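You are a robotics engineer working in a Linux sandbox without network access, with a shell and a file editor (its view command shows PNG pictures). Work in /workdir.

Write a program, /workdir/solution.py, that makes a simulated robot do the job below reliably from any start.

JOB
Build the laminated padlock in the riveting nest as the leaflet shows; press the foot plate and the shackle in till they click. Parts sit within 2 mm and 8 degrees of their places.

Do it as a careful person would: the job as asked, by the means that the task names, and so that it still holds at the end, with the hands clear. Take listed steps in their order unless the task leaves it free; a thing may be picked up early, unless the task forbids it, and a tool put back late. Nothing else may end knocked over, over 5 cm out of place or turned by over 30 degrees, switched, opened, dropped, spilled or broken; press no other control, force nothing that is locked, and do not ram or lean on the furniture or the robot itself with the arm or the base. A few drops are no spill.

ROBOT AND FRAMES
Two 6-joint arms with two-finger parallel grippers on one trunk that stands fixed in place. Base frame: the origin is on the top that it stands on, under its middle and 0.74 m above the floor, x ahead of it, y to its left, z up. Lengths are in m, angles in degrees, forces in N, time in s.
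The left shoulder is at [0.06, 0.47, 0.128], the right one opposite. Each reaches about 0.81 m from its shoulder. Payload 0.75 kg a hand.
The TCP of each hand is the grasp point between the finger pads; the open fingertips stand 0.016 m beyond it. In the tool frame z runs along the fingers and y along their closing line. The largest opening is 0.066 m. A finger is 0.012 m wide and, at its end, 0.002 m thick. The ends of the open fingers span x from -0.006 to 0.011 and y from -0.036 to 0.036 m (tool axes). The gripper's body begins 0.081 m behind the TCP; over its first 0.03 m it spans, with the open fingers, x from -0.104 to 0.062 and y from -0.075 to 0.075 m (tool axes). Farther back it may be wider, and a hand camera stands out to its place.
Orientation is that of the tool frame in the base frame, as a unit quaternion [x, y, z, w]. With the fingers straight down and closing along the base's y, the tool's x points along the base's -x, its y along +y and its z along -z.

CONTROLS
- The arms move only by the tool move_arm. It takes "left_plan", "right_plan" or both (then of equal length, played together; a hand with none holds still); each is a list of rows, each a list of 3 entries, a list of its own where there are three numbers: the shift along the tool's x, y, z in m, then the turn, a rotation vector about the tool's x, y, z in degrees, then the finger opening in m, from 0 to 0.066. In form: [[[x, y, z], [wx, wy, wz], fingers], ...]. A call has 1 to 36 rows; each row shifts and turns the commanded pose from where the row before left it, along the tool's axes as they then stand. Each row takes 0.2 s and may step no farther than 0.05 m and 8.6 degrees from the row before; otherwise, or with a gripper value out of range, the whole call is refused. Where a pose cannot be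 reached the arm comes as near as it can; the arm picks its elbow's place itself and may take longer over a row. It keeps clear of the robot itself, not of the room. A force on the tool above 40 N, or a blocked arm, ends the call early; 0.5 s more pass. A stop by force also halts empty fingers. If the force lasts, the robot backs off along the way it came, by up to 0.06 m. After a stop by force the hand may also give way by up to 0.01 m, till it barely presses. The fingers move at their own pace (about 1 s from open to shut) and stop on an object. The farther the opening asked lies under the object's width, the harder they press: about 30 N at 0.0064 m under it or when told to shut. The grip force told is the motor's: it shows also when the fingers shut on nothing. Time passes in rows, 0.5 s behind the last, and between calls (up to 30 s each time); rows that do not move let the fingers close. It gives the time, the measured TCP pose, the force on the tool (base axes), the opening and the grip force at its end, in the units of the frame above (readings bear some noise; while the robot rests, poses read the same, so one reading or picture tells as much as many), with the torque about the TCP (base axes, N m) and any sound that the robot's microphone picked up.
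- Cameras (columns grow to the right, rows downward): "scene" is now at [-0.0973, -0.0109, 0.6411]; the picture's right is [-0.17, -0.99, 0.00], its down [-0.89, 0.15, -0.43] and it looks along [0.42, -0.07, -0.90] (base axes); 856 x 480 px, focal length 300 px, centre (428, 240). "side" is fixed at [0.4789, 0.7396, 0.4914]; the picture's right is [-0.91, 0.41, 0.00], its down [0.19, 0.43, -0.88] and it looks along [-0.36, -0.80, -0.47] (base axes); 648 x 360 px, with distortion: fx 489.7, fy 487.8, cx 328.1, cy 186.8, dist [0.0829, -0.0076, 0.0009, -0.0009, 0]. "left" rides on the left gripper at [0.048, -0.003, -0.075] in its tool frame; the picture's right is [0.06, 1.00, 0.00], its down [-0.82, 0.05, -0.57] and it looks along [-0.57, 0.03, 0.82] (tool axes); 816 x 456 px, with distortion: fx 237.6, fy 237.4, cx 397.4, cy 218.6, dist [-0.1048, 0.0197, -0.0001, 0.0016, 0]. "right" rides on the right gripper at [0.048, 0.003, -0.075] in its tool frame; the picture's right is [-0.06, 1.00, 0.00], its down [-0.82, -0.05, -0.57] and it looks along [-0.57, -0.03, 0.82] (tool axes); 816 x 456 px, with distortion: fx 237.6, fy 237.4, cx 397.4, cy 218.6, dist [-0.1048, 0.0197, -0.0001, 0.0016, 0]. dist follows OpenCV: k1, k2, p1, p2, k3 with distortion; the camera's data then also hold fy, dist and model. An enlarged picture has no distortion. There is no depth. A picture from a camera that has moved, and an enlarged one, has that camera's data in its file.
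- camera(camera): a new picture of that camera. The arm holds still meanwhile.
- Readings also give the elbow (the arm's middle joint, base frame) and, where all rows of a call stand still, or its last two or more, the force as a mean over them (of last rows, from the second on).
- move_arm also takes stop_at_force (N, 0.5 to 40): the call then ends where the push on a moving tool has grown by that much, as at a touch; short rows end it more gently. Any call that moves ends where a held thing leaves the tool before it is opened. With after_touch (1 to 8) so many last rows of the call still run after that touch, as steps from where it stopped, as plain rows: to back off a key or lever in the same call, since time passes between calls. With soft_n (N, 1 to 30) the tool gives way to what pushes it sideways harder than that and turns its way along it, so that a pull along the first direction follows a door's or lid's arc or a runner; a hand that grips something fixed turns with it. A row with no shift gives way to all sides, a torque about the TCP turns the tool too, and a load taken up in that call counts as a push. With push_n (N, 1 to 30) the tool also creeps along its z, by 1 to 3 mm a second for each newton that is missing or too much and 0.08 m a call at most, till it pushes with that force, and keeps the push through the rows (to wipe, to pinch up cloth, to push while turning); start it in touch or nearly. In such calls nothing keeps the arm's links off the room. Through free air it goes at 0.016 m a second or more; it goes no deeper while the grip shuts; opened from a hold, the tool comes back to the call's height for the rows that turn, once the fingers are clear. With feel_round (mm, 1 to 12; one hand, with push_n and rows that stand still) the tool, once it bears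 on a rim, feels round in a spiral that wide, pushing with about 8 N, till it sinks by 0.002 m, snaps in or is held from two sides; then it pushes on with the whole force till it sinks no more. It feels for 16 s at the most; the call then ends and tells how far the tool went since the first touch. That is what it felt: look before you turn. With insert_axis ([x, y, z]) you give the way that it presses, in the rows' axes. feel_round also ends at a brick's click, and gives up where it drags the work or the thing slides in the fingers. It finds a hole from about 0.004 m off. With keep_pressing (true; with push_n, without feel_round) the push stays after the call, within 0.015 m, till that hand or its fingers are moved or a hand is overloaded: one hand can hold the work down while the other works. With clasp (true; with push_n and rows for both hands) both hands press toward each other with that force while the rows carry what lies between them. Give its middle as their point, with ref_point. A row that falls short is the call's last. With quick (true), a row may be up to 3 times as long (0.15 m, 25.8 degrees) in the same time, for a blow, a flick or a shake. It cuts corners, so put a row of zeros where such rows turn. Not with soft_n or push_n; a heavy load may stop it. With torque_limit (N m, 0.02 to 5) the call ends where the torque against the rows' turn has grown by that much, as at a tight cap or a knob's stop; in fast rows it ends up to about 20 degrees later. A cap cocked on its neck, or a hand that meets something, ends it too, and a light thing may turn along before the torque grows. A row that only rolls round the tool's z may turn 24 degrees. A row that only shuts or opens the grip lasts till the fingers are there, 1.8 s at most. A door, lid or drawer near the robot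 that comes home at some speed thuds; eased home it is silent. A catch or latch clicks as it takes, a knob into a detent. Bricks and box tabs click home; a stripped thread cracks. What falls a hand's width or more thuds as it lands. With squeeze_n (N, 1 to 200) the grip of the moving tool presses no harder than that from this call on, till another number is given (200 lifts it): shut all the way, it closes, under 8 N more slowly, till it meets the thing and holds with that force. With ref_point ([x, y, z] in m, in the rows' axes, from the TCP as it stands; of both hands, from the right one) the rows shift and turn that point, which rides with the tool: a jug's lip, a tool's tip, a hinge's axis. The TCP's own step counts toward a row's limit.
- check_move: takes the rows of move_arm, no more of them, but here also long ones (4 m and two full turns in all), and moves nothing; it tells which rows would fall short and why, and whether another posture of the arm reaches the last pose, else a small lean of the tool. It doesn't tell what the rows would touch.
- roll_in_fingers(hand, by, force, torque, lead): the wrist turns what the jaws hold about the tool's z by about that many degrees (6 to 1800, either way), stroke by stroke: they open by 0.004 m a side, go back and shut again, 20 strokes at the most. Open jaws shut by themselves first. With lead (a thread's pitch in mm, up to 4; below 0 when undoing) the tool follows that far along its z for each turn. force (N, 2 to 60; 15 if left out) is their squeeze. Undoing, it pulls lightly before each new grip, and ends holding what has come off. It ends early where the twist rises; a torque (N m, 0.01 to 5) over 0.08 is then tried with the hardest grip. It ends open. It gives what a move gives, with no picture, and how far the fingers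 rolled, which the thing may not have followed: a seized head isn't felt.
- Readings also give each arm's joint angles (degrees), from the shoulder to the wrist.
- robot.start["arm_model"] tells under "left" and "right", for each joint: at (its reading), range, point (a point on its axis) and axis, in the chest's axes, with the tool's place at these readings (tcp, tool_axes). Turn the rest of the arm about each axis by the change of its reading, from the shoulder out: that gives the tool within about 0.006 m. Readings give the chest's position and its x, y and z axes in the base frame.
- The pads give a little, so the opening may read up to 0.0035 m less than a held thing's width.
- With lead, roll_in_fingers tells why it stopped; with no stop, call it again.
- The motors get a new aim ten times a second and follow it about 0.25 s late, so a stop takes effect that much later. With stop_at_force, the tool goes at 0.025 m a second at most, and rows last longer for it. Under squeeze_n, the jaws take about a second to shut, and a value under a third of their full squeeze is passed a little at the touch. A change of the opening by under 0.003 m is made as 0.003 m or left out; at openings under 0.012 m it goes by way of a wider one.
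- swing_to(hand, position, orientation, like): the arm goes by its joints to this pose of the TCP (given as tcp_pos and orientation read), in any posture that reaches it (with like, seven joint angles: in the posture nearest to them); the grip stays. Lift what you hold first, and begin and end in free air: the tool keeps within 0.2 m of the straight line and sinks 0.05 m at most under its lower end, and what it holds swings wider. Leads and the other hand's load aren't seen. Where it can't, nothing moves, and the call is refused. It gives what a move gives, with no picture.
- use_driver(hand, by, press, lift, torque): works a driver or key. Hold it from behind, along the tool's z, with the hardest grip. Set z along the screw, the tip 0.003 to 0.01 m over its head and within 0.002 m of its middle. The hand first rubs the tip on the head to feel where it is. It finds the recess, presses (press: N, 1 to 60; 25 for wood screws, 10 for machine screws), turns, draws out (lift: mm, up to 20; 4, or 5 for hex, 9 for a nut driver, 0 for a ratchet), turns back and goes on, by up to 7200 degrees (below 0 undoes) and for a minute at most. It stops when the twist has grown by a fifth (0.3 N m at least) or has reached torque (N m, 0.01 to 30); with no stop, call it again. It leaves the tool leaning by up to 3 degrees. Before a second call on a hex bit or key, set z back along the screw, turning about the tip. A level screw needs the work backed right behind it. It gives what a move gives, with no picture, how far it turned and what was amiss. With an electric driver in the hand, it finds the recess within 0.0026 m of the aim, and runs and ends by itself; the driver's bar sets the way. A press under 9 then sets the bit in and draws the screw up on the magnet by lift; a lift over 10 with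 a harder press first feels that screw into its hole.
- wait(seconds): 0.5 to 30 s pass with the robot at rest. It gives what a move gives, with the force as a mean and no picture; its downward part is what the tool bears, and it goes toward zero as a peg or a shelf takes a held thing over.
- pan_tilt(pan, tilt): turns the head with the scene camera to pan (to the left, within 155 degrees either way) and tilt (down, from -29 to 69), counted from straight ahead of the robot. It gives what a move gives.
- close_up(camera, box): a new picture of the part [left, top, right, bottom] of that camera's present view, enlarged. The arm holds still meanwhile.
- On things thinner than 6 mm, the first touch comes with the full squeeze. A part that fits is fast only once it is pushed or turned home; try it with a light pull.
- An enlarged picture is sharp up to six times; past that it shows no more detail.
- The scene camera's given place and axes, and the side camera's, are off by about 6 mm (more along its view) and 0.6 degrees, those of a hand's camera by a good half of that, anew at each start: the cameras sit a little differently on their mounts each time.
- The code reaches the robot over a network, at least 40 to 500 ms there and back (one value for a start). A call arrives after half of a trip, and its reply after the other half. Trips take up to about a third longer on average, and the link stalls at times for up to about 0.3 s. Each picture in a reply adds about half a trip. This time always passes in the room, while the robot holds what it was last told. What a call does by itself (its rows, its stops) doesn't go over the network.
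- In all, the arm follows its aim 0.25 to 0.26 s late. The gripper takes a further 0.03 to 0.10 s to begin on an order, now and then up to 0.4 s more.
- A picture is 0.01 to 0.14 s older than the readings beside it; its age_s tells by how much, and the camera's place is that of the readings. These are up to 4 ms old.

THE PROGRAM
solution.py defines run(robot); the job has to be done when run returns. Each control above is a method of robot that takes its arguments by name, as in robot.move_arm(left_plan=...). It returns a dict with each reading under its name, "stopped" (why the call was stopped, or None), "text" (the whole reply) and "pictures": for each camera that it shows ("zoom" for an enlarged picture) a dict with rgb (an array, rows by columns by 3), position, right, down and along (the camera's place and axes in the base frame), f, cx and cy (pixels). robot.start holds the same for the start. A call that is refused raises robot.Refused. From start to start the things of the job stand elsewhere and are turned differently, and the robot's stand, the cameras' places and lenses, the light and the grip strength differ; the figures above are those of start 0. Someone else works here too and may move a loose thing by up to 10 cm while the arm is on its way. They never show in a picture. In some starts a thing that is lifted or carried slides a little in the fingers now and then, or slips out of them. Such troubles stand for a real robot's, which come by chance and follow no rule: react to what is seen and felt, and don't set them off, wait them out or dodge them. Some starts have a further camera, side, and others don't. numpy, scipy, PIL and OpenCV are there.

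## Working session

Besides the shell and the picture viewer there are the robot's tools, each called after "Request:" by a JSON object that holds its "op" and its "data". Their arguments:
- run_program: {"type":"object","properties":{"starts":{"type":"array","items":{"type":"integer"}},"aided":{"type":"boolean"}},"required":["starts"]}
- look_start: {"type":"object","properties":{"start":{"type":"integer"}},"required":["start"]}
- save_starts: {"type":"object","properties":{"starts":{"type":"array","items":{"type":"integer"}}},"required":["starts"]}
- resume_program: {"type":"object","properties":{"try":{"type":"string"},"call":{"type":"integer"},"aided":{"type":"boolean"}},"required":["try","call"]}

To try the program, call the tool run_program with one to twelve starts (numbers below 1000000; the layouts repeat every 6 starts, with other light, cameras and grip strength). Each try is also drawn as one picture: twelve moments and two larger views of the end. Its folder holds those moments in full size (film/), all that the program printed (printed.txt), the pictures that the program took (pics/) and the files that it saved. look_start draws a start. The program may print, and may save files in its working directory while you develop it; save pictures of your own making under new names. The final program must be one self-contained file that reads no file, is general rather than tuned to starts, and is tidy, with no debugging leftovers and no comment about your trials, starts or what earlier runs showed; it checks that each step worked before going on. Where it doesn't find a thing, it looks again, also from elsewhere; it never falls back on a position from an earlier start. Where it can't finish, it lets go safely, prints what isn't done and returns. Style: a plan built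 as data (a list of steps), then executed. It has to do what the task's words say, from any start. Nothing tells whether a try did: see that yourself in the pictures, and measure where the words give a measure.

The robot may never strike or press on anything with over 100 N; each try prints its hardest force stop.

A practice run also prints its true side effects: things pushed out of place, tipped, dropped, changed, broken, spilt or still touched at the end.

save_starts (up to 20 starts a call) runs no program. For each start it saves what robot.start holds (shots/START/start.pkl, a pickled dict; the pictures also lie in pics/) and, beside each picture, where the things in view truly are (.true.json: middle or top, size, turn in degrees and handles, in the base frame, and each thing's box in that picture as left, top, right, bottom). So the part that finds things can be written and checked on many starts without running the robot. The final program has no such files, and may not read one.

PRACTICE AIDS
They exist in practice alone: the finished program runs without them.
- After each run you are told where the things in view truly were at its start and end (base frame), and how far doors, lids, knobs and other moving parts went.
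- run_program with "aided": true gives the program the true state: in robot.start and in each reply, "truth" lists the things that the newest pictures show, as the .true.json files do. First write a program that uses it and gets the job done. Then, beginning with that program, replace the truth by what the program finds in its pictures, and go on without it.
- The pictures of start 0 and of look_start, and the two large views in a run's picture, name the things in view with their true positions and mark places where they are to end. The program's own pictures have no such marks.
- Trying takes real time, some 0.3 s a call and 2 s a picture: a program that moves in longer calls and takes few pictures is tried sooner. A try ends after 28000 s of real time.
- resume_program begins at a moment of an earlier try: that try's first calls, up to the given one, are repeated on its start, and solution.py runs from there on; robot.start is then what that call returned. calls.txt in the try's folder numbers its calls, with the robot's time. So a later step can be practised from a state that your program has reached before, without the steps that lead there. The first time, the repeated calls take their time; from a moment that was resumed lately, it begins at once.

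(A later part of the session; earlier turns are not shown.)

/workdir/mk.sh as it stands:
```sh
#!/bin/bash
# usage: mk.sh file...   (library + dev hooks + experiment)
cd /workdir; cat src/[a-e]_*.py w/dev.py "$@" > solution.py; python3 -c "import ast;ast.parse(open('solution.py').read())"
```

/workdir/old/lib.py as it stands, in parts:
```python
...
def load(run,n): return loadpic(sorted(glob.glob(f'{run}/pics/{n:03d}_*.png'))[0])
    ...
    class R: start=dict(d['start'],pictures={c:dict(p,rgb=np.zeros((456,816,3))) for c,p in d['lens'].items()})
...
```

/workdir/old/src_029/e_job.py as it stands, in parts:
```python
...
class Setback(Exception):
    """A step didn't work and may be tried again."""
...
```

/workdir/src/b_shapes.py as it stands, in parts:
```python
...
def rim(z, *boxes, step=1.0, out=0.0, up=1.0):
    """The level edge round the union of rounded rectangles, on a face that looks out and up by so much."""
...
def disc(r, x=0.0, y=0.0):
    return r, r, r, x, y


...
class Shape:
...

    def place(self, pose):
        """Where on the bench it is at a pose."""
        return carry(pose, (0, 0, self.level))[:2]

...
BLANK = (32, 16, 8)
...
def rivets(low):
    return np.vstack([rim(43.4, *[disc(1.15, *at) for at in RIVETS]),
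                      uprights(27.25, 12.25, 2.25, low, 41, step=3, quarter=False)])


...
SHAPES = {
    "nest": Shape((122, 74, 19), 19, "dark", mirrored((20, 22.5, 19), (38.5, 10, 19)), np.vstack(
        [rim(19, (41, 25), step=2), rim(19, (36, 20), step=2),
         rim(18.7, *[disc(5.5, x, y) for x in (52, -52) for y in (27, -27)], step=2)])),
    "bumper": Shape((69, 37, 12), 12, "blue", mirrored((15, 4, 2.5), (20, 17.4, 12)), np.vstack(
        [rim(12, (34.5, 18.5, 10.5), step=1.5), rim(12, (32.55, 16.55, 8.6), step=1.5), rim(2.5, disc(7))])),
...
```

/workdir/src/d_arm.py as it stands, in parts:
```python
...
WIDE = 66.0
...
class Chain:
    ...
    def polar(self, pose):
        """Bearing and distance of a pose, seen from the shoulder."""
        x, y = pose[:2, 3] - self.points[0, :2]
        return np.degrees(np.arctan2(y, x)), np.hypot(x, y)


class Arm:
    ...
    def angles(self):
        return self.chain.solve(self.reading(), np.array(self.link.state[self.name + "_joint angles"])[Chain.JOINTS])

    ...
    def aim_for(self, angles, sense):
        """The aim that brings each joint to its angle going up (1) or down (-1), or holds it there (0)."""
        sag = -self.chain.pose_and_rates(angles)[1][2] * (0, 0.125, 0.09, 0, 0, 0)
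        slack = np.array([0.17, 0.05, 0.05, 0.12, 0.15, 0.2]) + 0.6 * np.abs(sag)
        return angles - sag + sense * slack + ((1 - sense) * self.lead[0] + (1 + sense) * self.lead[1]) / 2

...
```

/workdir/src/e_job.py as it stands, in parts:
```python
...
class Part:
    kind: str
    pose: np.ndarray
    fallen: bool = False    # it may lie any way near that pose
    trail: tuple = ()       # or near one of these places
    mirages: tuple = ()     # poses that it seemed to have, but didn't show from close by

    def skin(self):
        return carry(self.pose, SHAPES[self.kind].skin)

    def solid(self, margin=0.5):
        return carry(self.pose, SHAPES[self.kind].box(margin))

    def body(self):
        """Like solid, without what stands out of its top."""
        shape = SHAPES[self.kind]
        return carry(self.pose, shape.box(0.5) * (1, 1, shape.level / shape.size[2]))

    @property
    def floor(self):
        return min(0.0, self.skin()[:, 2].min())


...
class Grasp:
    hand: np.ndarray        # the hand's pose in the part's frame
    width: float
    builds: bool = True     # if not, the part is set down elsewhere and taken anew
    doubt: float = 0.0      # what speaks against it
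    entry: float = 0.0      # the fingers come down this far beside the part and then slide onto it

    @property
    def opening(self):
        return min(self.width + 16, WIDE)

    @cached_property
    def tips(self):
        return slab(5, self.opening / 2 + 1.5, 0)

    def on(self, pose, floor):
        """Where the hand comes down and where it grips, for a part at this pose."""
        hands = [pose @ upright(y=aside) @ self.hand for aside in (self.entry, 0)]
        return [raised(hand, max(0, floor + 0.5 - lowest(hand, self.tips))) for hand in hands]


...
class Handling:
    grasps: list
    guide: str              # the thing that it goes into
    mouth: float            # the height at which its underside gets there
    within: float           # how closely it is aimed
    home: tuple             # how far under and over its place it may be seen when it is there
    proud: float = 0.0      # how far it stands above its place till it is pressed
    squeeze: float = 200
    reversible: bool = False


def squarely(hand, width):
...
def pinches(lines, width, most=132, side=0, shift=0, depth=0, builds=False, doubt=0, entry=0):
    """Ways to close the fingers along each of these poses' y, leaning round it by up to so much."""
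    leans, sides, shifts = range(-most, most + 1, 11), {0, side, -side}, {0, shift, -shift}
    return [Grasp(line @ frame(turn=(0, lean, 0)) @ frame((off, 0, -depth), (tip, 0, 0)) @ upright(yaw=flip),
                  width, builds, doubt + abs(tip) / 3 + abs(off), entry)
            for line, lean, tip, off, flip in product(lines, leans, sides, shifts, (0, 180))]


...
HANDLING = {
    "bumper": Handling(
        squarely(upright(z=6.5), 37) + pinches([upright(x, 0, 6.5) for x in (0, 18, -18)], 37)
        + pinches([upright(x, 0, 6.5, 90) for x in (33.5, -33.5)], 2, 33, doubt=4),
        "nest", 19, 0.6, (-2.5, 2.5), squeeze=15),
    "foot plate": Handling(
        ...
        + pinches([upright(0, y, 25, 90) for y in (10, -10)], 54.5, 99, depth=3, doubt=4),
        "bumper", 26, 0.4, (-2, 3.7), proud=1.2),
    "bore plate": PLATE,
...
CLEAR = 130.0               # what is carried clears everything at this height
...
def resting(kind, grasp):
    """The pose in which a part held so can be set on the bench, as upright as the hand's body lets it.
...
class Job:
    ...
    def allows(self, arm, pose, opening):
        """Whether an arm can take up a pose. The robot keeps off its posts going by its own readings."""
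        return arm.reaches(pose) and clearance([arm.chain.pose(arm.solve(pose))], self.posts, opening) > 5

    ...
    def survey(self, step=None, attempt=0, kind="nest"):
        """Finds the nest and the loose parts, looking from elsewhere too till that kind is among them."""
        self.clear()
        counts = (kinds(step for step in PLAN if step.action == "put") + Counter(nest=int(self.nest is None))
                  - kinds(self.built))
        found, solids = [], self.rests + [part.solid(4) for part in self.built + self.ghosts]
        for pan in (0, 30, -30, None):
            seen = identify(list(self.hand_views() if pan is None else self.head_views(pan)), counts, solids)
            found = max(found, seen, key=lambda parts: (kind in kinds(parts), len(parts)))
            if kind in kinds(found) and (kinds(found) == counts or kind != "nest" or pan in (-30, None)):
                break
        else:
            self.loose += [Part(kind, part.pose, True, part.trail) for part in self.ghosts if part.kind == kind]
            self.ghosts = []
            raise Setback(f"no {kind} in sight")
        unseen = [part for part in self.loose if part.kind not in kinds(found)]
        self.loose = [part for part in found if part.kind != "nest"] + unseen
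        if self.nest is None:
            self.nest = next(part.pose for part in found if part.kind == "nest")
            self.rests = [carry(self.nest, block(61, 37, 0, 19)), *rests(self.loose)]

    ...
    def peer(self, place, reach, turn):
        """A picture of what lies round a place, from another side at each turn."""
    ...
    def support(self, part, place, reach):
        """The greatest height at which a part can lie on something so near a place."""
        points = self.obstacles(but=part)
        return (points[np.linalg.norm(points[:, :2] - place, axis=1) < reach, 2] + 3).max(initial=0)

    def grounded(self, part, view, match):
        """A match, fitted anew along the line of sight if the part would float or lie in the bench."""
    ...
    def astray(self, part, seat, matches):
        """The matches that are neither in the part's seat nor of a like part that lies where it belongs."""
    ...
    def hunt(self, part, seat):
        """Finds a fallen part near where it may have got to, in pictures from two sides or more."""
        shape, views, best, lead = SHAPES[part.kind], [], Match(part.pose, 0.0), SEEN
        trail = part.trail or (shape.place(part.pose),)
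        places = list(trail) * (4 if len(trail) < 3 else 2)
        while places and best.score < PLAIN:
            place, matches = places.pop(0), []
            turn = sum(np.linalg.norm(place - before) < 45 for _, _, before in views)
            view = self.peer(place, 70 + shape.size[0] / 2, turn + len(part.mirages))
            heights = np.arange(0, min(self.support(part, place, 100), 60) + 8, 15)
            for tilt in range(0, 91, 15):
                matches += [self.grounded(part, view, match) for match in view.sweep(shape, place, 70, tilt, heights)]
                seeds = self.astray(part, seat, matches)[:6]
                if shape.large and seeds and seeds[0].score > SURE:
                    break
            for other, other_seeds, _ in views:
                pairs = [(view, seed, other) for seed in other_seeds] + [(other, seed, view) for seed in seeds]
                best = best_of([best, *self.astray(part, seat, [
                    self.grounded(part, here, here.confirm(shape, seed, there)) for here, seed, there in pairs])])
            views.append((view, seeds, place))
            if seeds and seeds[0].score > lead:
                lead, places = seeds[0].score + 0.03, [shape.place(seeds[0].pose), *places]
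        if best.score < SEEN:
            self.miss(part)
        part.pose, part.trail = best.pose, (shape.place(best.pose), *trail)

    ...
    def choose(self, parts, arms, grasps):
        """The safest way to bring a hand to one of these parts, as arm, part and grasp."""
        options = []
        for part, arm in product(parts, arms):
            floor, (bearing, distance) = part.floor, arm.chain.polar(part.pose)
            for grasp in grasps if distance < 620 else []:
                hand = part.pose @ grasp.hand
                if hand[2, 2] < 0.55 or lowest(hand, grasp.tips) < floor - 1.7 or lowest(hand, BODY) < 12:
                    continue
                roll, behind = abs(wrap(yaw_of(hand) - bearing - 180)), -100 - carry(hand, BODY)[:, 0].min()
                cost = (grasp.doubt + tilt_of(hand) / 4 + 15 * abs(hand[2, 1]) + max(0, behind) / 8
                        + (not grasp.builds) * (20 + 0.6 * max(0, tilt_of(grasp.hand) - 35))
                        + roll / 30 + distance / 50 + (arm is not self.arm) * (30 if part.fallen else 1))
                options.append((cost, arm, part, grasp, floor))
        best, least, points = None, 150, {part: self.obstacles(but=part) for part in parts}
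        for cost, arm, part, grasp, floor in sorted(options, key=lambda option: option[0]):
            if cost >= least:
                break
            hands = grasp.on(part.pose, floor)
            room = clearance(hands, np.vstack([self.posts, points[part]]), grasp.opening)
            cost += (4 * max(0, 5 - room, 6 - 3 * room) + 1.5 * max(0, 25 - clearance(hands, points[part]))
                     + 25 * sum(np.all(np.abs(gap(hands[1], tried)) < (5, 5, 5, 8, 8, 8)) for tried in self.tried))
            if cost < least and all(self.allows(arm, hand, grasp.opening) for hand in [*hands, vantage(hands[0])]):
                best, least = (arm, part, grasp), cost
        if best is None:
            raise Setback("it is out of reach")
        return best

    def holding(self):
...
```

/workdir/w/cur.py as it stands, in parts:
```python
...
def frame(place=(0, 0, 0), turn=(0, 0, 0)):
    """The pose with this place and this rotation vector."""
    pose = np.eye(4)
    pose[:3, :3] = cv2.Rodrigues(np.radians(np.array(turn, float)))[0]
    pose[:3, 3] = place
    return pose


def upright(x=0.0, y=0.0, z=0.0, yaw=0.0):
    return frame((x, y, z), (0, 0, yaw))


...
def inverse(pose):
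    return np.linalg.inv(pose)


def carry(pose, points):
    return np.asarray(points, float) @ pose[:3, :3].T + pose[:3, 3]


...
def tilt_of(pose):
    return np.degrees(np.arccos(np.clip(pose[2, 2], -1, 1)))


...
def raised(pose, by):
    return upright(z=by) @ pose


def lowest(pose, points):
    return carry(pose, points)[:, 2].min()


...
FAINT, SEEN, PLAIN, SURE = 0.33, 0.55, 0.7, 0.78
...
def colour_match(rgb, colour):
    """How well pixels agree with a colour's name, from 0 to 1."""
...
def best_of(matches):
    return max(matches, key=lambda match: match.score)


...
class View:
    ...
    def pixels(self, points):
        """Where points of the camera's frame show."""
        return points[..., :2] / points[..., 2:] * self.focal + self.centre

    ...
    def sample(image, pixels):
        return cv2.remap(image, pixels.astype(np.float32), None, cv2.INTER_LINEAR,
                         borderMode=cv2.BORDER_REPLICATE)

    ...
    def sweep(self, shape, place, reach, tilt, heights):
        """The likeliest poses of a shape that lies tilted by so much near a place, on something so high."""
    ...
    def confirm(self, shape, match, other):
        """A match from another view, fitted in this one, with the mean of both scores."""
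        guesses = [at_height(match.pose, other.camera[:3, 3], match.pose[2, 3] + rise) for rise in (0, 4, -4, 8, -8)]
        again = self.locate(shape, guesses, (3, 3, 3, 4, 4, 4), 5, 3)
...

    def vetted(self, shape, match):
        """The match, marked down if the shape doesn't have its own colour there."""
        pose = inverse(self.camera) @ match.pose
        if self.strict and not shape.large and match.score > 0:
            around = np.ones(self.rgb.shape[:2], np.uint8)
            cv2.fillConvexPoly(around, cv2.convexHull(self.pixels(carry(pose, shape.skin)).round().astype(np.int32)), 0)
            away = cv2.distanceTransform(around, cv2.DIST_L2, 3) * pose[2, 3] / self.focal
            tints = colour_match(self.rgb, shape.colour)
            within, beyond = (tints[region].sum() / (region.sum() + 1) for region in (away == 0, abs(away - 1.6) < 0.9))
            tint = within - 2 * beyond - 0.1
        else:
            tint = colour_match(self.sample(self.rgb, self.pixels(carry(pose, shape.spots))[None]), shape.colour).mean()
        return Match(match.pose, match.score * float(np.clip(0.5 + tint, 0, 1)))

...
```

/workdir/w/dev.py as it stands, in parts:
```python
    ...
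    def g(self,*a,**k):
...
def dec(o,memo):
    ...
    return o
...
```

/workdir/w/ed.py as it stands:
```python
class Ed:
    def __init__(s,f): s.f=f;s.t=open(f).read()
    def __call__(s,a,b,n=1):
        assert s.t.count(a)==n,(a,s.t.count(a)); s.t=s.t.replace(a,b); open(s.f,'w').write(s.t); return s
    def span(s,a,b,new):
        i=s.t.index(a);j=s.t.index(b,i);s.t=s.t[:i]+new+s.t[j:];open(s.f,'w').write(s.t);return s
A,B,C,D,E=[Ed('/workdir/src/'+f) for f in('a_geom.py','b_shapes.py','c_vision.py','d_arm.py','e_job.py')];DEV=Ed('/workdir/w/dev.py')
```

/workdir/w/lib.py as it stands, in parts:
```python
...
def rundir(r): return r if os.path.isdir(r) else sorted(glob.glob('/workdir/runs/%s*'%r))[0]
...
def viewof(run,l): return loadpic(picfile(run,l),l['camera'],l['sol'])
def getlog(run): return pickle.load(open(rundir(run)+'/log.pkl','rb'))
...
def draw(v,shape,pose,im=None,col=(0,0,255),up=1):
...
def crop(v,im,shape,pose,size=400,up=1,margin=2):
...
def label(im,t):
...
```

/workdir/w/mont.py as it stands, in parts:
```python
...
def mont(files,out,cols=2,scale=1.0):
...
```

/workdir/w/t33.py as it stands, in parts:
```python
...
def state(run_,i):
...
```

View /workdir/w/m.png

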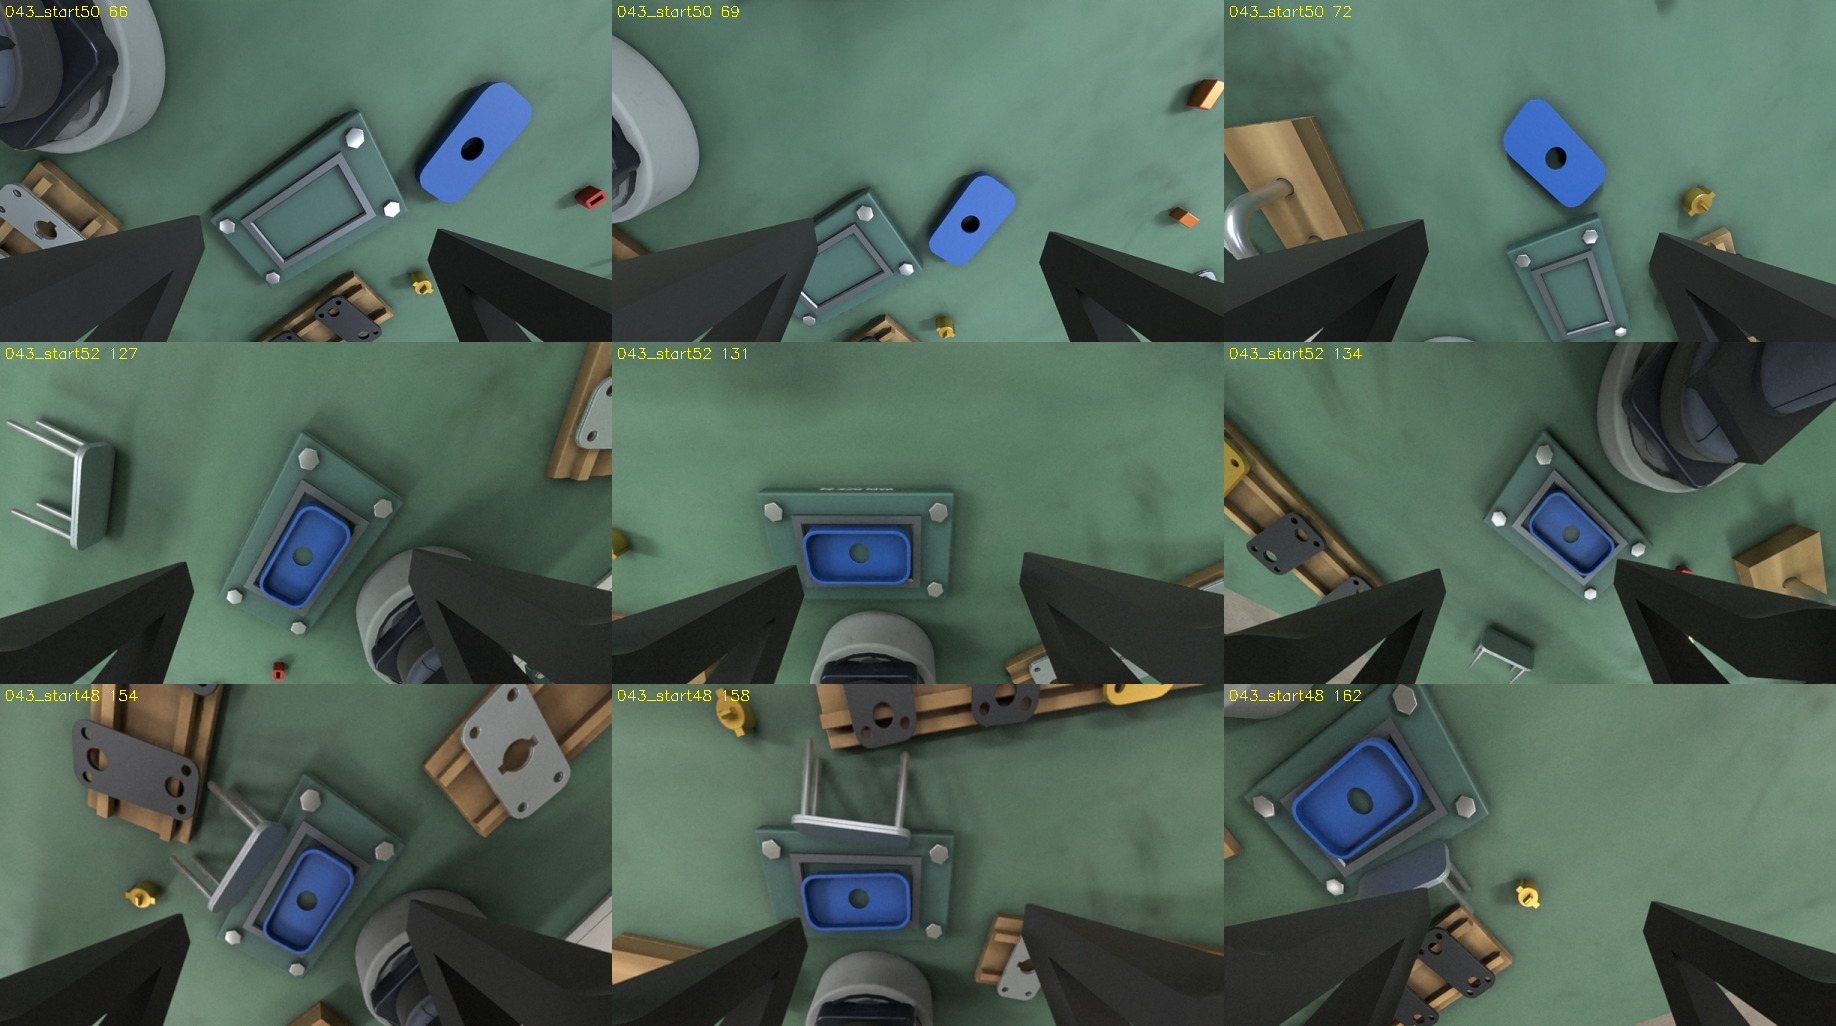

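```bash
cd /workdir && rm -rf old/src_043 && cp -r src old/src_043 && cd w && python3 - <<'EOF'
from ed import *
B('''        [rim(12, (34.5, 18.5, 10.5), step=1.5), rim(12, (32.55, 16.55, 8.6), step=1.5), rim(2.5, disc(7))])),''',
'''        [rim(12, (34.5, 18.5, 10.5), step=1.5), rim(12, (32.55, 16.55, 8.6), step=1.5), rim(2.5, disc(7)),
         rim(0, (34.5, 18.5, 10.5), step=1.5, up=-0.35), rim(0, disc(7), up=-0.35)])),''')
B('''                        np.vstack([rim(4, BLANK), rim(0, BLANK, up=-1), rivets(7)])),''',
'''                        np.vstack([rim(4, BLANK), rim(0, BLANK, up=-1), rivets(7),
                                   *(rim(z, BLANK, out=0.6, up=-0.6) for z in (0, 4))])),''')
EOF
cat > t52.py <<'EOF'
from lib import *
import time
for r,kind,ns,true in (('043_start50','bumper',(66,69),(176,166)),('043_start52','foot plate',(127,131,134),(254,41)),('043_start48','foot plate',(154,158),(163,2))):
    run=rundir(r);L=getlog(run)['log'];S=SHAPES[kind]
    for n in ns:
        l=next(l for l in L if l['t']=='sight' and l['n']==n and l['tag']=='sweep');v=viewof(run,l);v.strict=True
        out=[];t=time.time()
        for tilt in (75,90,105,120,135,180):
            place=np.array(true if n not in(131,134) else (105,5),float)
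            m=best_of(v.sweep(S,place,70,tilt,[0,15]));out.append('%d:%.2f(%d,%d,t%d,low%d)'%(tilt,m.score,*carry(m.pose,(0,0,S.size[2]/2))[:2],tilt_of(m.pose),lowest(m.pose,S.skin)))
        print(r,n,true,' '.join(out),'%.0fs'%(time.time()-t),flush=True)
EOF
python3 t52.py
```

```text
043_start50 66 (176, 166) 75:0.40(168,159,t68,low0) 90:0.42(169,160,t93,low-2) 105:0.49(167,154,t108,low16) 120:0.62(175,164,t118,low-1) 135:0.58(172,163,t135,low-1) 180:0.95(176,164,t179,low0) 28s
043_start50 69 (176, 166) 75:0.38(154,167,t68,low18) 90:0.45(167,162,t89,low-1) 105:0.48(164,163,t102,low13) 120:0.58(173,166,t126,low1) 135:0.65(175,166,t132,low0) 180:0.91(177,163,t179,low0) 26s
043_start52 127 (254, 41) 75:0.39(242,25,t71,low2) 90:0.83(260,45,t95,low0) 105:0.59(254,38,t103,low1) 120:0.54(265,43,t122,low-1) 135:0.53(250,37,t133,low0) 180:0.47(243,38,t175,low14) 30s
043_start52 131 (254, 41) 75:0.76(118,-2,t75,low15) 90:0.48(27,22,t91,low0) 105:0.68(156,8,t106,low0) 120:0.47(69,25,t124,low-4) 135:0.47(64,13,t129,low1) 180:0.39(68,-7,t174,low12) 31s
043_start52 134 (254, 41) 75:0.58(107,-15,t77,low14) 90:0.79(106,-1,t90,low15) 105:0.84(112,0,t105,low0) 120:0.49(54,6,t115,low6) 135:0.48(54,14,t128,low4) 180:0.57(56,-2,t177,low22) 28s
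043_start48 154 (163, 2) 75:0.58(143,-3,t78,low15) 90:0.76(109,-7,t85,low18) 105:0.65(110,-5,t96,low6) 120:0.64(133,18,t122,low-5) 135:0.63(160,-30,t131,low0) 180:0.52(133,0,t172,low-1) 32s
043_start48 158 (163, 2) 75:0.78(110,-4,t75,low14) 90:0.76(166,0,t95,low-1) 105:0.80(163,1,t107,low-2) 120:0.77(160,0,t119,low-2) 135:0.58(164,-16,t136,low13) 180:0.45(166,4,t170,low-3) 37s
```

```bash
cd /workdir/w && cat > t53.py <<'EOF'
from lib import *
ims=[];R=[]
for r,kind,n,place,tilt in (('043_start52','foot plate',127,(254,41),90),('043_start52','foot plate',131,(105,5),75),('043_start52','foot plate',134,(105,5),90),('043_start52','foot plate',134,(105,5),105),('043_start48','foot plate',154,(163,2),90),('043_start48','foot plate',158,(163,2),75),('043_start48','foot plate',158,(163,2),105),('043_start48','foot plate',158,(163,2),120)):
    run=rundir(r);L=getlog(run)['log'];S=SHAPES[kind]
    l=next(l for l in L if l['t']=='sight' and l['n']==n and l['tag']=='sweep');v=viewof(run,l);v.strict=True
    m=best_of(v.sweep(S,np.array(place,float),70,tilt,[0,15]));R.append((r,n,m.pose))
    ims.append(label(crop(v,draw(v,S,m.pose,up=2),S,m.pose,400,2),'%d %.2f t%d'%(n,m.score,tilt_of(m.pose))))
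mont(ims,'/workdir/w/m.png',4);pickle.dump(R,open('t53.pkl','wb'))
EOF
python3 t53.py
```

```text
(no output)
```

View /workdir/w/m.png

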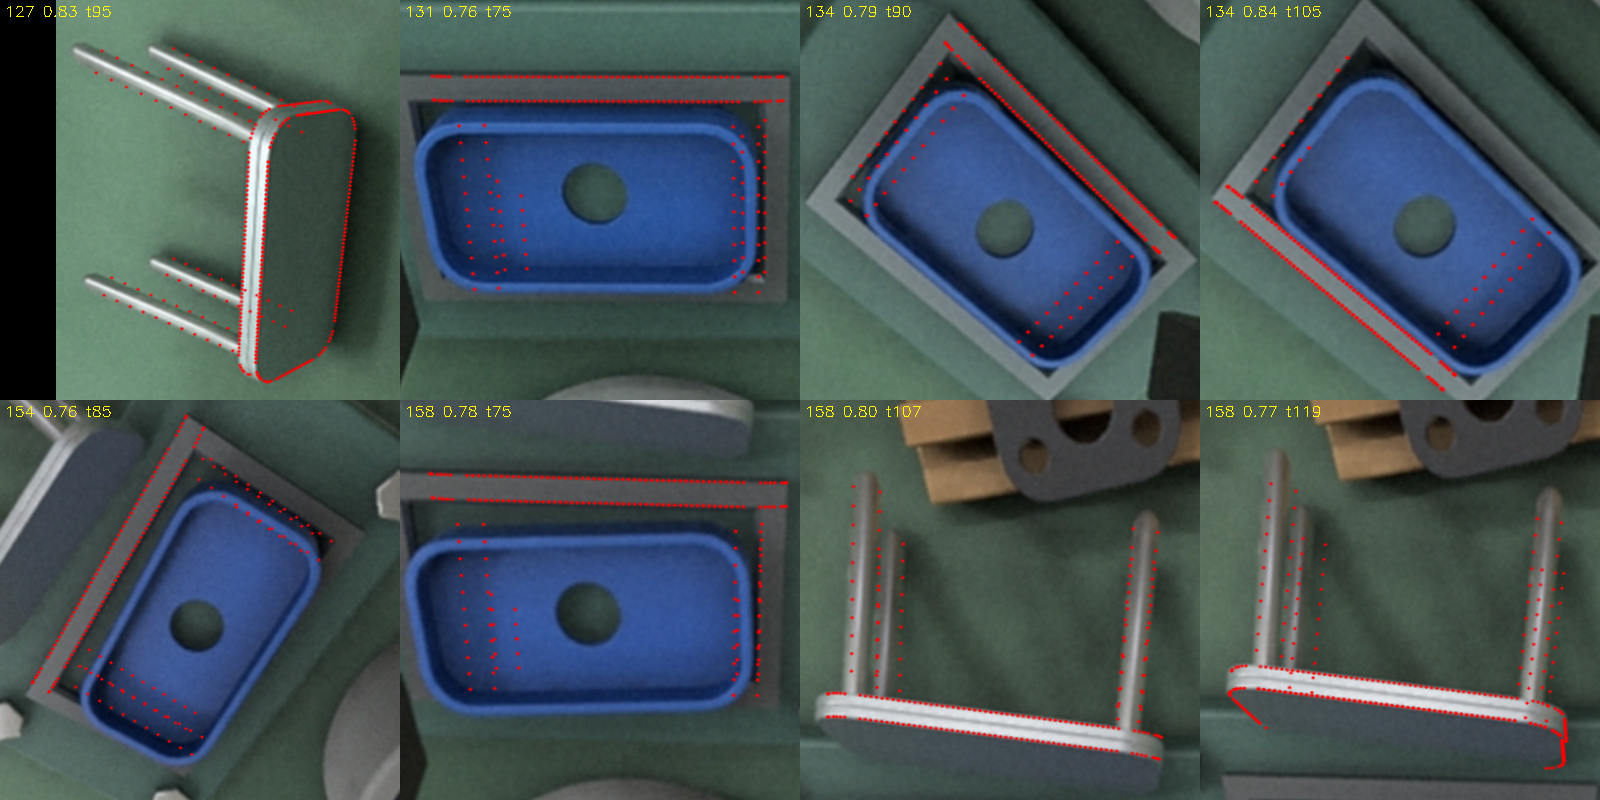

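```bash
cd /workdir/w && python3 - <<'EOF'
from ed import *
B('''                        np.vstack([rim(4, BLANK), rim(0, BLANK, up=-1), rivets(7),
                                   *(rim(z, BLANK, out=0.6, up=-0.6) for z in (0, 4))])),''',
'''                        np.vstack([rim(4, BLANK, up=0.35), rim(0, BLANK, step=3, up=-1), rivets(7),
                                   *(rim(z, BLANK, step=3, out=0.6, up=-0.6) for z in (0, 4))])),''')
EOF
sed -i "s/('043_start50','bumper',(66,69),(176,166)),//; s/(75,90,105,120,135,180)/(0,45,75,90,105,120,135)/" t52.py; python3 t52.py
```

```text
043_start52 127 (254, 41) 0:0.39(270,55,t3,low-3) 45:0.52(248,31,t47,low-1) 75:0.43(265,42,t76,low-1) 90:0.69(260,45,t95,low0) 105:0.62(256,40,t97,low6) 120:0.44(231,37,t117,low1) 135:0.43(250,37,t134,low0) 30s
043_start52 131 (254, 41) 0:0.38(43,21,t4,low13) 45:0.44(62,-6,t45,low13) 75:0.51(116,-14,t77,low15) 90:0.64(113,-15,t87,low17) 105:0.56(114,23,t104,low14) 120:0.43(52,6,t119,low1) 135:0.45(47,-16,t136,low1) 28s
043_start52 134 (254, 41) 0:0.45(39,0,t4,low-2) 45:0.46(105,-32,t43,low16) 75:0.62(112,-15,t79,low11) 90:0.59(110,-46,t90,low14) 105:0.63(109,25,t106,low0) 120:0.52(110,29,t119,low0) 135:0.52(104,29,t138,low-2) 27s
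043_start48 154 (163, 2) 0:0.48(211,-11,t0,low16) 45:0.49(211,-25,t35,low18) 75:0.58(139,-19,t72,low15) 90:0.66(112,-49,t89,low14) 105:0.58(140,13,t105,low0) 120:0.61(140,6,t119,low0) 135:0.49(135,4,t132,low0) 33s
043_start48 158 (163, 2) 0:0.47(162,0,t1,low12) 45:0.46(140,0,t51,low0) 75:0.51(116,-14,t77,low14) 90:0.70(166,0,t93,low-2) 105:0.71(163,1,t106,low-2) 120:0.65(160,0,t118,low0) 135:0.50(156,-7,t134,low-1) 35s
```

```bash
cd /workdir/w && cat > t54.py <<'EOF'
from lib import *
S=SHAPES['foot plate'];ax=S.edges[S.edges[:,9]>0,:3]
def tints(v,pose):
    p=inverse(v.camera)@pose
    return [float(colour_match(v.sample(v.rgb,v.pixels(carry(p,P))[None]),'grey').mean()) for P in (S.spots,ax)]
for r,n,pose in pickle.load(open('t53.pkl','rb')):
    run=rundir(r);L=getlog(run)['log']
    l=next(l for l in L if l['t']=='sight' and l['n']==n and l['tag']=='sweep');v=viewof(run,l)
    print(r,n,np.round(tints(v,pose),2))
for run in sorted(glob.glob('/workdir/runs/039*'))+sorted(glob.glob('/workdir/runs/043*')):
    best={}
    for l in getlog(run)['log']:
        if l['t']=='sight' and l['kind']=='foot plate' and l['tag'] in('sight',) and l['score']>best.get(l['n'],{'score':0})['score']: best[l['n']]=l
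    print(run[-11:],' '.join('%.2f t%d %s'%(l['score'],tilt_of(l['pose']),np.round(tints(viewof(run,l),l['pose']),2)) for l in best.values()))
EOF
python3 t54.py
```

```text
043_start52 127 [0.53 0.93]
043_start52 131 [0.86 0.02]
043_start52 134 [1.   0.03]
043_start52 134 [0.89 0.03]
043_start48 154 [1.  0.1]
043_start48 158 [1.   0.08]
043_start48 158 [1. 1.]
043_start48 158 [0.82 0.94]
039_start48 0.90 t0 [1.   0.84] 0.87 t0 [1.   0.78]
039_start49 0.90 t0 [1.   0.84] 0.88 t0 [1.   0.77]
039_start50 0.90 t0 [0.99 0.67] 0.86 t0 [0.99 0.6 ]
039_start51 0.87 t0 [1.   0.91] 0.85 t0 [1.   0.89]
039_start52 0.88 t0 [1.   0.87] 0.85 t0 [1.   0.84]
039_start53 0.88 t0 [0.86 0.78] 0.84 t0 [0.89 0.78]
039_start54 0.89 t0 [1.   0.91] 0.89 t0 [1.   0.86]
039_start55 0.89 t0 [1.   0.91] 0.88 t0 [1.   0.87]
039_start56 0.90 t0 [0.96 0.61] 0.14 t2 [0.09 0.32] 0.92 t0 [0.96 0.63] 0.89 t0 [0.95 0.5 ]
039_start57 0.87 t0 [1.   0.96] 0.83 t0 [1.   0.98]
039_start58 0.92 t0 [1.   0.59] 0.87 t0 [1.   0.52]
039_start59 0.92 t0 [1.  0.6] 0.87 t0 [1.   0.63]
043_start48 0.90 t0 [1.   0.84] 0.87 t0 [1.   0.79] 0.53 t5 [0.67 0.68]
043_start49 0.92 t0 [1.   0.83] 0.20 t3 [0.3  0.41] 0.90 t0 [1.   0.82] 0.88 t0 [1.   0.73] 0.87 t0 [1.  0.8]
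043_start50 
043_start51 0.86 t0 [1.   0.91] 0.84 t0 [1.   0.89] 0.77 t95 [0.57 1.  ] 0.87 t0 [1.   0.95] 0.89 t0 [1.   0.92]
043_start52 0.89 t0 [1.   0.87] 0.86 t0 [1.   0.84]
043_start53 0.87 t0 [0.87 0.77] 0.85 t0 [0.89 0.78]
```

```bash
cd /workdir/w && python3 - <<'EOF'
from ed import *
B('''                        np.vstack([rim(4, BLANK, up=0.35), rim(0, BLANK, step=3, up=-1), rivets(7),
                                   *(rim(z, BLANK, step=3, out=0.6, up=-0.6) for z in (0, 4))])),''',
'''                        np.vstack([rim(4, BLANK), rim(0, BLANK, up=-1), rivets(7),
                                   *(rim(z, BLANK, step=2, out=0.6, up=-0.7) for z in (0, 4))])),''')
B('''    def place(self, pose):''','''    @cached_property
    def stems(self):
        """Points inside its round bars, which show its colour from any side."""
        return list(self.edges[self.edges[:, 9] > 0, :3])

    def place(self, pose):''')
C('''            tint = colour_match(self.sample(self.rgb, self.pixels(carry(pose, shape.spots))[None]), shape.colour).mean()
''','''            spots = shape.stems if self.strict and shape.stems else shape.spots
            tint = colour_match(self.sample(self.rgb, self.pixels(carry(pose, spots))[None]), shape.colour).mean()
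''')
E('''    mirages: tuple = ()     # poses that it seemed to have, but didn't show from close by''',
'''    mirages: tuple = ()     # poses that it seemed to have, but couldn't be taken in''')
E('''            self.loose += [Part(kind, part.pose, True, part.trail) for part in self.ghosts if part.kind == kind]
''','''            self.loose += [Part(kind, part.pose, True, part.trail, (part.pose,))
                           for part in self.ghosts if part.kind == kind]
''')
E.span('''        places = list(trail) * (4 if len(trail) < 3 else 2)''','''            views.append((view, seeds, place))''',
'''        places = list(trail) * (4 if len(trail) < 3 else 2)
        if part.mirages:
            places += sorted(BENCH, key=lambda at: np.linalg.norm(trail - at, axis=1).min())[:10]
        while places and best.score < PLAIN:
            place, matches = places.pop(0), []
            turn = sum(np.linalg.norm(place - before) < 45 for _, _, before in views)
            view = self.peer(place, 70 + shape.size[0] / 2, turn + len(part.mirages))
            heights = np.arange(0, min(self.support(part, place, 100), 60) + 8, 15)
            for tilt in range(0, HANDLING[part.kind].topples + 1, 15):
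                matches += [self.grounded(part, view, match) for match in view.sweep(shape, place, 70, tilt, heights)]
                seeds = self.astray(part, seat, matches)[:6]
                if shape.large and seeds and seeds[0].score > SURE:
                    break
            for other, other_seeds, _ in sorted(views[::-1], key=lambda seen: np.linalg.norm(place - seen[2]) > 100)[:3]:
                pairs = [(view, seed, other) for seed in other_seeds] + [(other, seed, view) for seed in seeds]
                best = best_of([best, *self.astray(part, seat, [
                    self.grounded(part, here, here.confirm(shape, seed, there)) for here, seed, there in pairs])])
''')
E('''    reversible: bool = False
''','''    reversible: bool = False
    topples: int = 90       # how far it may be tilted after a fall
''')
E('''(-2.5, 2.5), squeeze=15),''','''(-2.5, 2.5), squeeze=15, topples=180),''')
E('''        "bumper", 26, 0.4, (-2, 3.7), proud=1.2),''','''        "bumper", 26, 0.4, (-2, 3.7), proud=1.2, topples=180),''')
E('''        if best is None:
            raise Setback("it is out of reach")''','''        if best is None:
            for part in parts:
                part.mirages += (part.pose,)
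            raise Setback("it is out of reach")''')
EOF
cat ed.py; sed -n '/def hunt/,/def miss/p' ../src/e_job.py
```

```text
class Ed:
    def __init__(s,f): s.f=f;s.t=open(f).read()
    def __call__(s,a,b,n=1):
        assert s.t.count(a)==n,(a,s.t.count(a)); s.t=s.t.replace(a,b); open(s.f,'w').write(s.t); return s
    def span(s,a,b,new):
        i=s.t.index(a);j=s.t.index(b,i);s.t=s.t[:i]+new+s.t[j:];open(s.f,'w').write(s.t);return s
A,B,C,D,E=[Ed('/workdir/src/'+f) for f in('a_geom.py','b_shapes.py','c_vision.py','d_arm.py','e_job.py')];DEV=Ed('/workdir/w/dev.py')
    def hunt(self, part, seat):
        """Finds a fallen part near where it may have got to, in pictures from two sides or more."""
        shape, views, best, lead = SHAPES[part.kind], [], Match(part.pose, 0.0), SEEN
        trail = part.trail or (shape.place(part.pose),)
        places = list(trail) * (4 if len(trail) < 3 else 2)
        if part.mirages:
            places += sorted(BENCH, key=lambda at: np.linalg.norm(trail - at, axis=1).min())[:10]
        while places and best.score < PLAIN:
            place, matches = places.pop(0), []
            turn = sum(np.linalg.norm(place - before) < 45 for _, _, before in views)
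            view = self.peer(place, 70 + shape.size[0] / 2, turn + len(part.mirages))
            heights = np.arange(0, min(self.support(part, place, 100), 60) + 8, 15)
            for tilt in range(0, HANDLING[part.kind].topples + 1, 15):
                matches += [self.grounded(part, view, match) for match in view.sweep(shape, place, 70, tilt, heights)]
                seeds = self.astray(part, seat, matches)[:6]
                if shape.large and seeds and seeds[0].score > SURE:
                    break
            for other, other_seeds, _ in sorted(views[::-1], key=lambda seen: np.linalg.norm(place - seen[2]) > 100)[:3]:
                pairs = [(view, seed, other) for seed in other_seeds] + [(other, seed, view) for seed in seeds]
                best = best_of([best, *self.astray(part, seat, [
                    self.grounded(part, here, here.confirm(shape, seed, there)) for here, seed, there in pairs])])
            views.append((view, seeds, place))
            if seeds and seeds[0].score > lead:
                lead, places = seeds[0].score + 0.03, [shape.place(seeds[0].pose), *places]
        if best.score < SEEN:
            self.miss(part)
        part.pose, part.trail = best.pose, (shape.place(best.pose), *trail)

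    def miss(self, part):
```

```bash
cd /workdir/w && python3 - <<'EOF'
from ed import *
E('''TILES = list(product((50, 280), (225, -225)))
''','''TILES = list(product((50, 280), (225, -225)))                                   # what the head looks at
PATCHES = np.array(list(product(range(60, 361, 100), range(-300, 301, 100))))   # where a hand may look
''')
E('''sorted(BENCH, key''','''sorted(PATCHES, key''')
E('''            for other, other_seeds, _ in sorted(views[::-1], key=lambda seen: np.linalg.norm(place - seen[2]) > 100)[:3]:
''','''            views.sort(key=lambda earlier: np.linalg.norm(place - earlier[2]) < 110)
            for other, other_seeds, _ in views[-3:]:
''')
EOF
cat > t55.py <<'EOF'
from lib import *
exec(open('/workdir/w/dev.py').read().split("STATES={}")[0].split("Setback.__init__=setback")[1])
def restore(r,i): return dec(pickle.loads(getlog(r)['states'][i][1]),{})
job=restore('043_start50',2)
out=[]
for place in PATCHES:
    over=upright(*place);n=[]
    for arm in job.arms:
        if arm.chain.polar(over)[1]-50>min(a.chain.polar(over)[1] for a in job.arms): continue
        sides=[over @ upright(yaw=arm.chain.polar(over)[0] + 180 + yaw) for yaw in (40, -40, 100, -100)]
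        hands=[side @ frame((back, 0, 0), (0, lean, 0)) @ upright(z=CLEAR + 10) for (lean, back), side in product(((0, 45), (0, 0), (-20, 0), (0, -60)), sides)]
        n.append(sum(job.allows(arm,h,WIDE) for h in hands))
    out.append('%s:%s'%(place.tolist(),[int(x) for x in n]))
print(' '.join(out))
def show(job,part):
    job.loose=[p for p in job.loose if p.kind!=part.kind]+[part]
    try: arm,p,g=job.choose([part],job.arms,HANDLING[part.kind].grasps)
    except Setback as e: print('fail',e);return
    h=part.pose@g.hand;r=resting(part.kind,g)
    print(part.kind,'tilt %d'%tilt_of(part.pose),arm.name,'hand tilt %d rel %d w %g doubt %.0f'%(tilt_of(h),tilt_of(g.hand),g.width,g.doubt),g.hand[:3,3],'-> rest tilt %d hand tilt %d'%(tilt_of(r),tilt_of(r@g.hand)))
for yaw in (116,20): show(job,Part('bumper',upright(176,166,12,yaw)@frame(turn=(180,0,0)),True))
job=restore('043_start48',3)
for t in (96,118,150,180):
    P=upright(163,2,0,85)@frame(turn=(t,0,0))@upright(z=-21.7);P=raised(P,-lowest(P,SHAPES['foot plate'].skin));show(job,Part('foot plate',P,True))
EOF
python3 t55.py
```

```text
[60, -300]:[16] [60, -200]:[16] [60, -100]:[10] [60, 0]:[4, 3] [60, 100]:[12] [60, 200]:[16] [60, 300]:[16] [160, -300]:[16] [160, -200]:[16] [160, -100]:[14] [160, 0]:[12, 12] [160, 100]:[16] [160, 200]:[16] [160, 300]:[16] [260, -300]:[16] [260, -200]:[16] [260, -100]:[16] [260, 0]:[14, 12] [260, 100]:[16] [260, 200]:[16] [260, 300]:[16] [360, -300]:[16] [360, -200]:[16] [360, -100]:[14] [360, 0]:[10, 7] [360, 100]:[14] [360, 200]:[16] [360, 300]:[16]
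fail it is out of reach
bumper tilt 180 left hand tilt 48 rel 132 w 37 doubt 0 [18.   0.   6.5] -> rest tilt 74 hand tilt 57
foot plate tilt 96 left hand tilt 41 rel 54 w 54.5 doubt 4 [-0.    7.54 23.28] -> rest tilt 0 hand tilt 54
foot plate tilt 118 left hand tilt 41 rel 77 w 54.5 doubt 4 [-0.    7.08 24.33] -> rest tilt 14 hand tilt 62
foot plate tilt 150 right hand tilt 51 rel 99 w 54.5 doubt 4 [-0.    7.04 25.47] -> rest tilt 47 hand tilt 51
foot plate tilt 180 left hand tilt 48 rel 132 w 32 doubt 0 [0.  0.  0.7] -> rest tilt 83 hand tilt 48
```

```bash
cd /workdir/w && python3 - <<'EOF'
from ed import *
E('''pinches([upright(x, 0, 6.5) for x in (0, 18, -18)], 37)''','''pinches([upright(x, 0, 6.5) for x in (0, 18, -18)], 37, 176)''')
EOF
python3 t55.py | tail -6
cat > x50.py <<'EOF'

# resume after a drop
CASES={}
def _pick(robot):
    for r,i,kind,trail in (('043_start50',2,'bumper',[(155,55),(134,216)]),('043_start52',3,'foot plate',[(105,5),(150,100),(190,200),(230,300)]),('043_start48',3,'foot plate',[(105,5),(170,80),(240,160),(300,235)])):
        D=pickle.load(open('/workdir/runs/%s/log.pkl'%r,'rb'))
        for n,l in enumerate([l for l in D['log'] if l['t']=='call'],1):
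            if abs(l['r']['clock']-robot.start['clock'])<0.06 and np.allclose(l['r']['left_tcp_pos'],robot.start['left_tcp_pos'],atol=0.002): return r,i,kind,trail,n
_init2=Job.__init__
def init(self,robot):
    r,i,kind,trail,n=_pick(robot);RESUME[0]=(r,i);_init2(self,robot);BASE[0]=n;LAST[0]=5
    self.link.state.update(robot.start)
    for a in self.arms: a.aim=a.aim_for(a.angles(),np.zeros(6))
    self.arm=self.arms[0];self.arm.opening=0
    self.loose=[p for p in self.loose if p.kind!=kind]+[Part(kind,upright(*trail[0],130),True,tuple(np.array(trail,float)))]
Job.__init__=init
EOF
cd ..; ./mk.sh w/x50.py; grep -E "^ *(5[0-4]) " runs/043_start50/calls.txt | cut -c1-100
```

```text
bumper tilt 179 left hand tilt 26 rel 154 w 37 doubt 0 [18.   0.   6.5] -> rest tilt 95 hand tilt 58
bumper tilt 180 left hand tilt 48 rel 132 w 37 doubt 0 [18.   0.   6.5] -> rest tilt 74 hand tilt 57
foot plate tilt 96 left hand tilt 41 rel 54 w 54.5 doubt 4 [-0.    7.54 23.28] -> rest tilt 0 hand tilt 54
foot plate tilt 118 left hand tilt 41 rel 77 w 54.5 doubt 4 [-0.    7.08 24.33] -> rest tilt 14 hand tilt 62
foot plate tilt 150 right hand tilt 51 rel 99 w 54.5 doubt 4 [-0.    7.04 25.47] -> rest tilt 47 hand tilt 51
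foot plate tilt 180 left hand tilt 48 rel 132 w 32 doubt 0 [0.  0.  0.7] -> rest tilt 83 hand tilt 48
50 92.4 s move_arm
51 93.8 s swing_to
52 94.7 s move_arm
53 95.8 s move_arm
54 98.4 s swing_to
```

Request:
{"op": "resume_program", "data": {"try": "043_start50", "call": 52, "aided": true}}

```text
start 50: the program ran to its end; ended at 95 s after 0 calls; force stops 0; side effects: none; picture: runs/044_start50/film.png
truly, at the start (base frame, m): padlock bumper middle [0.133, 0.219, 0.006], turned 98.0 degrees; bore plate middle [0.064, -0.29, 0.02], turned -175.0 degrees; bore plate middle [0.062, -0.228, 0.02], turned 180.0 degrees; bore plate middle [0.06, -0.166, 0.02], turned -177.0 degrees; bore plate middle [0.058, -0.104, 0.02], turned 179.0 degrees; latch plate middle [0.297, -0.214, 0.02], turned -168.0 degrees; latch plate middle [0.287, -0.152, 0.02], turned -173.0 degrees; latch plate middle [0.277, -0.091, 0.02], turned -170.0 degrees; shackle plate middle [0.267, -0.03, 0.02], turned -174.0 degrees; shackle plate middle [0.257, 0.031, 0.02], turned -168.0 degrees; padlock core middle [0.26, 0.101, 0.011], turned 120.0 degrees; padlock cam middle [0.259, 0.23, 0.006], turned 105.0 degrees; locking dog middle [0.178, 0.323, 0.006], turned 46.0 degrees; locking dog middle [0.258, 0.306, 0.006], turned 121.0 degrees; riveted foot plate middle [0.345, 0.295, 0.022], turned 101.0 degrees; padlock shackle middle [0.003, 0.201, 0.043], turned 74.0 degrees
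truly, at the end (base frame, m): padlock bumper middle [0.176, 0.166, 0.006], turned 116.0 degrees; bore plate middle [0.064, -0.29, 0.02], turned -175.0 degrees; bore plate middle [0.062, -0.228, 0.02], turned 180.0 degrees; bore plate middle [0.06, -0.166, 0.02], turned -177.0 degrees; bore plate middle [0.058, -0.104, 0.02], turned 179.0 degrees; latch plate middle [0.297, -0.214, 0.02], turned -168.0 degrees; latch plate middle [0.287, -0.152, 0.02], turned -173.0 degrees; latch plate middle [0.277, -0.091, 0.02], turned -170.0 degrees; shackle plate middle [0.267, -0.03, 0.02], turned -174.0 degrees; shackle plate middle [0.257, 0.031, 0.02], turned -168.0 degrees; padlock core middle [0.26, 0.101, 0.011], turned 120.0 degrees; padlock cam middle [0.259, 0.23, 0.006], turned 105.0 degrees; locking dog middle [0.178, 0.323, 0.006], turned 46.0 degrees; locking dog middle [0.258, 0.306, 0.006], turned 121.0 degrees; riveted foot plate middle [0.345, 0.295, 0.022], turned 101.0 degrees; padlock shackle middle [0.003, 0.201, 0.043], turned 74.0 degrees
n(robot)
         ~~~~^^^^^^^
  File "solution.py", line 1608, in run
    job = Job(robot)
  File "solution.py", line 1732, in init
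    r,i,kind,trail,n=_pick(robot);RESUME[0]=(r,i);_init2(self,robot);BASE[0]=n;LAST[0]=5
                     ~~~~~^^^^^^^
  File "solution.py", line 1729, in _pick
    if abs(l['r']['clock']-robot.start['clock'])<0.06 and np.allclose(l['r']['left_tcp_pos'],robot.start['left_tcp_pos'],atol=0.002): return r,i,kind,trail,n
           ~~~~~~^^^^^^^^^
KeyError: 'clock'
```

```bash
cd /workdir && sed -i "s/if abs(l\['r'\]\['clock'\]/if 'left_tcp_pos' in l['r'] and abs(l['r'].get('clock',-9)/" w/x50.py && ./mk.sh w/x50.py
```

```text
(no output)
```

Request:
{"op": "resume_program", "data": {"try": "043_start50", "call": 52, "aided": true}}

```text
start 50: the program ran to its end; ended at 280 s after 56 calls; force stops 0; side effects: pad bumper is still touched; picture: runs/045_start50/film.png
truly, at the start (base frame, m): padlock bumper middle [0.133, 0.219, 0.006], turned 98.0 degrees; bore plate middle [0.064, -0.29, 0.02], turned -175.0 degrees; bore plate middle [0.062, -0.228, 0.02], turned 180.0 degrees; bore plate middle [0.06, -0.166, 0.02], turned -177.0 degrees; bore plate middle [0.058, -0.104, 0.02], turned 179.0 degrees; latch plate middle [0.297, -0.214, 0.02], turned -168.0 degrees; latch plate middle [0.287, -0.152, 0.02], turned -173.0 degrees; latch plate middle [0.277, -0.091, 0.02], turned -170.0 degrees; shackle plate middle [0.267, -0.03, 0.02], turned -174.0 degrees; shackle plate middle [0.257, 0.031, 0.02], turned -168.0 degrees; padlock core middle [0.26, 0.101, 0.011], turned 120.0 degrees; padlock cam middle [0.259, 0.23, 0.006], turned 105.0 degrees; locking dog middle [0.178, 0.323, 0.006], turned 46.0 degrees; locking dog middle [0.258, 0.306, 0.006], turned 121.0 degrees; riveted foot plate middle [0.345, 0.295, 0.022],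 turned 101.0 degrees; padlock shackle middle [0.003, 0.201, 0.043], turned 74.0 degrees
truly, at the end (base frame, m): padlock bumper middle [0.132, 0.262, 0.144], turned 144.0 degrees; bore plate middle [0.064, -0.29, 0.02], turned -175.0 degrees; bore plate middle [0.062, -0.228, 0.02], turned 180.0 degrees; bore plate middle [0.06, -0.166, 0.02], turned -177.0 degrees; bore plate middle [0.058, -0.104, 0.02], turned 179.0 degrees; latch plate middle [0.297, -0.214, 0.02], turned -168.0 degrees; latch plate middle [0.287, -0.152, 0.02], turned -173.0 degrees; latch plate middle [0.277, -0.091, 0.02], turned -170.0 degrees; shackle plate middle [0.267, -0.03, 0.02], turned -174.0 degrees; shackle plate middle [0.257, 0.031, 0.02], turned -168.0 degrees; padlock core middle [0.26, 0.101, 0.011], turned 120.0 degrees; padlock cam middle [0.259, 0.23, 0.006], turned 105.0 degrees; locking dog middle [0.178, 0.323, 0.006], turned 46.0 degrees; locking dog middle [0.258, 0.306, 0.006], turned 121.0 degrees; riveted foot plate middle [0.345, 0.295, 0.022], turned 101.0 degrees; padlock shackle middle [0.003, 0.201, 0.043], turned 74.0 degrees
restored clock 67.3 94.7
put bumper: it found no way there; nothing moved
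put bumper: it found no way there; nothing moved
put bumper: it found no way there; nothing moved
put bumper: it found no way there; nothing moved
put bumper: it found no way there; nothing moved
put bumper: it found no way there; nothing moved
put bumper: it found no way there; nothing moved
put bumper: it found no way there; nothing moved
Not done: put bumper, put foot plate, press foot plate, put bore plate, put bore plate, put core, put bore plate, put bore plate, put latch plate, put cam, put dog, put dog, put latch plate, put latch plate, put shackle plate, put shackle plate, put shackle, press shackle, clear
```

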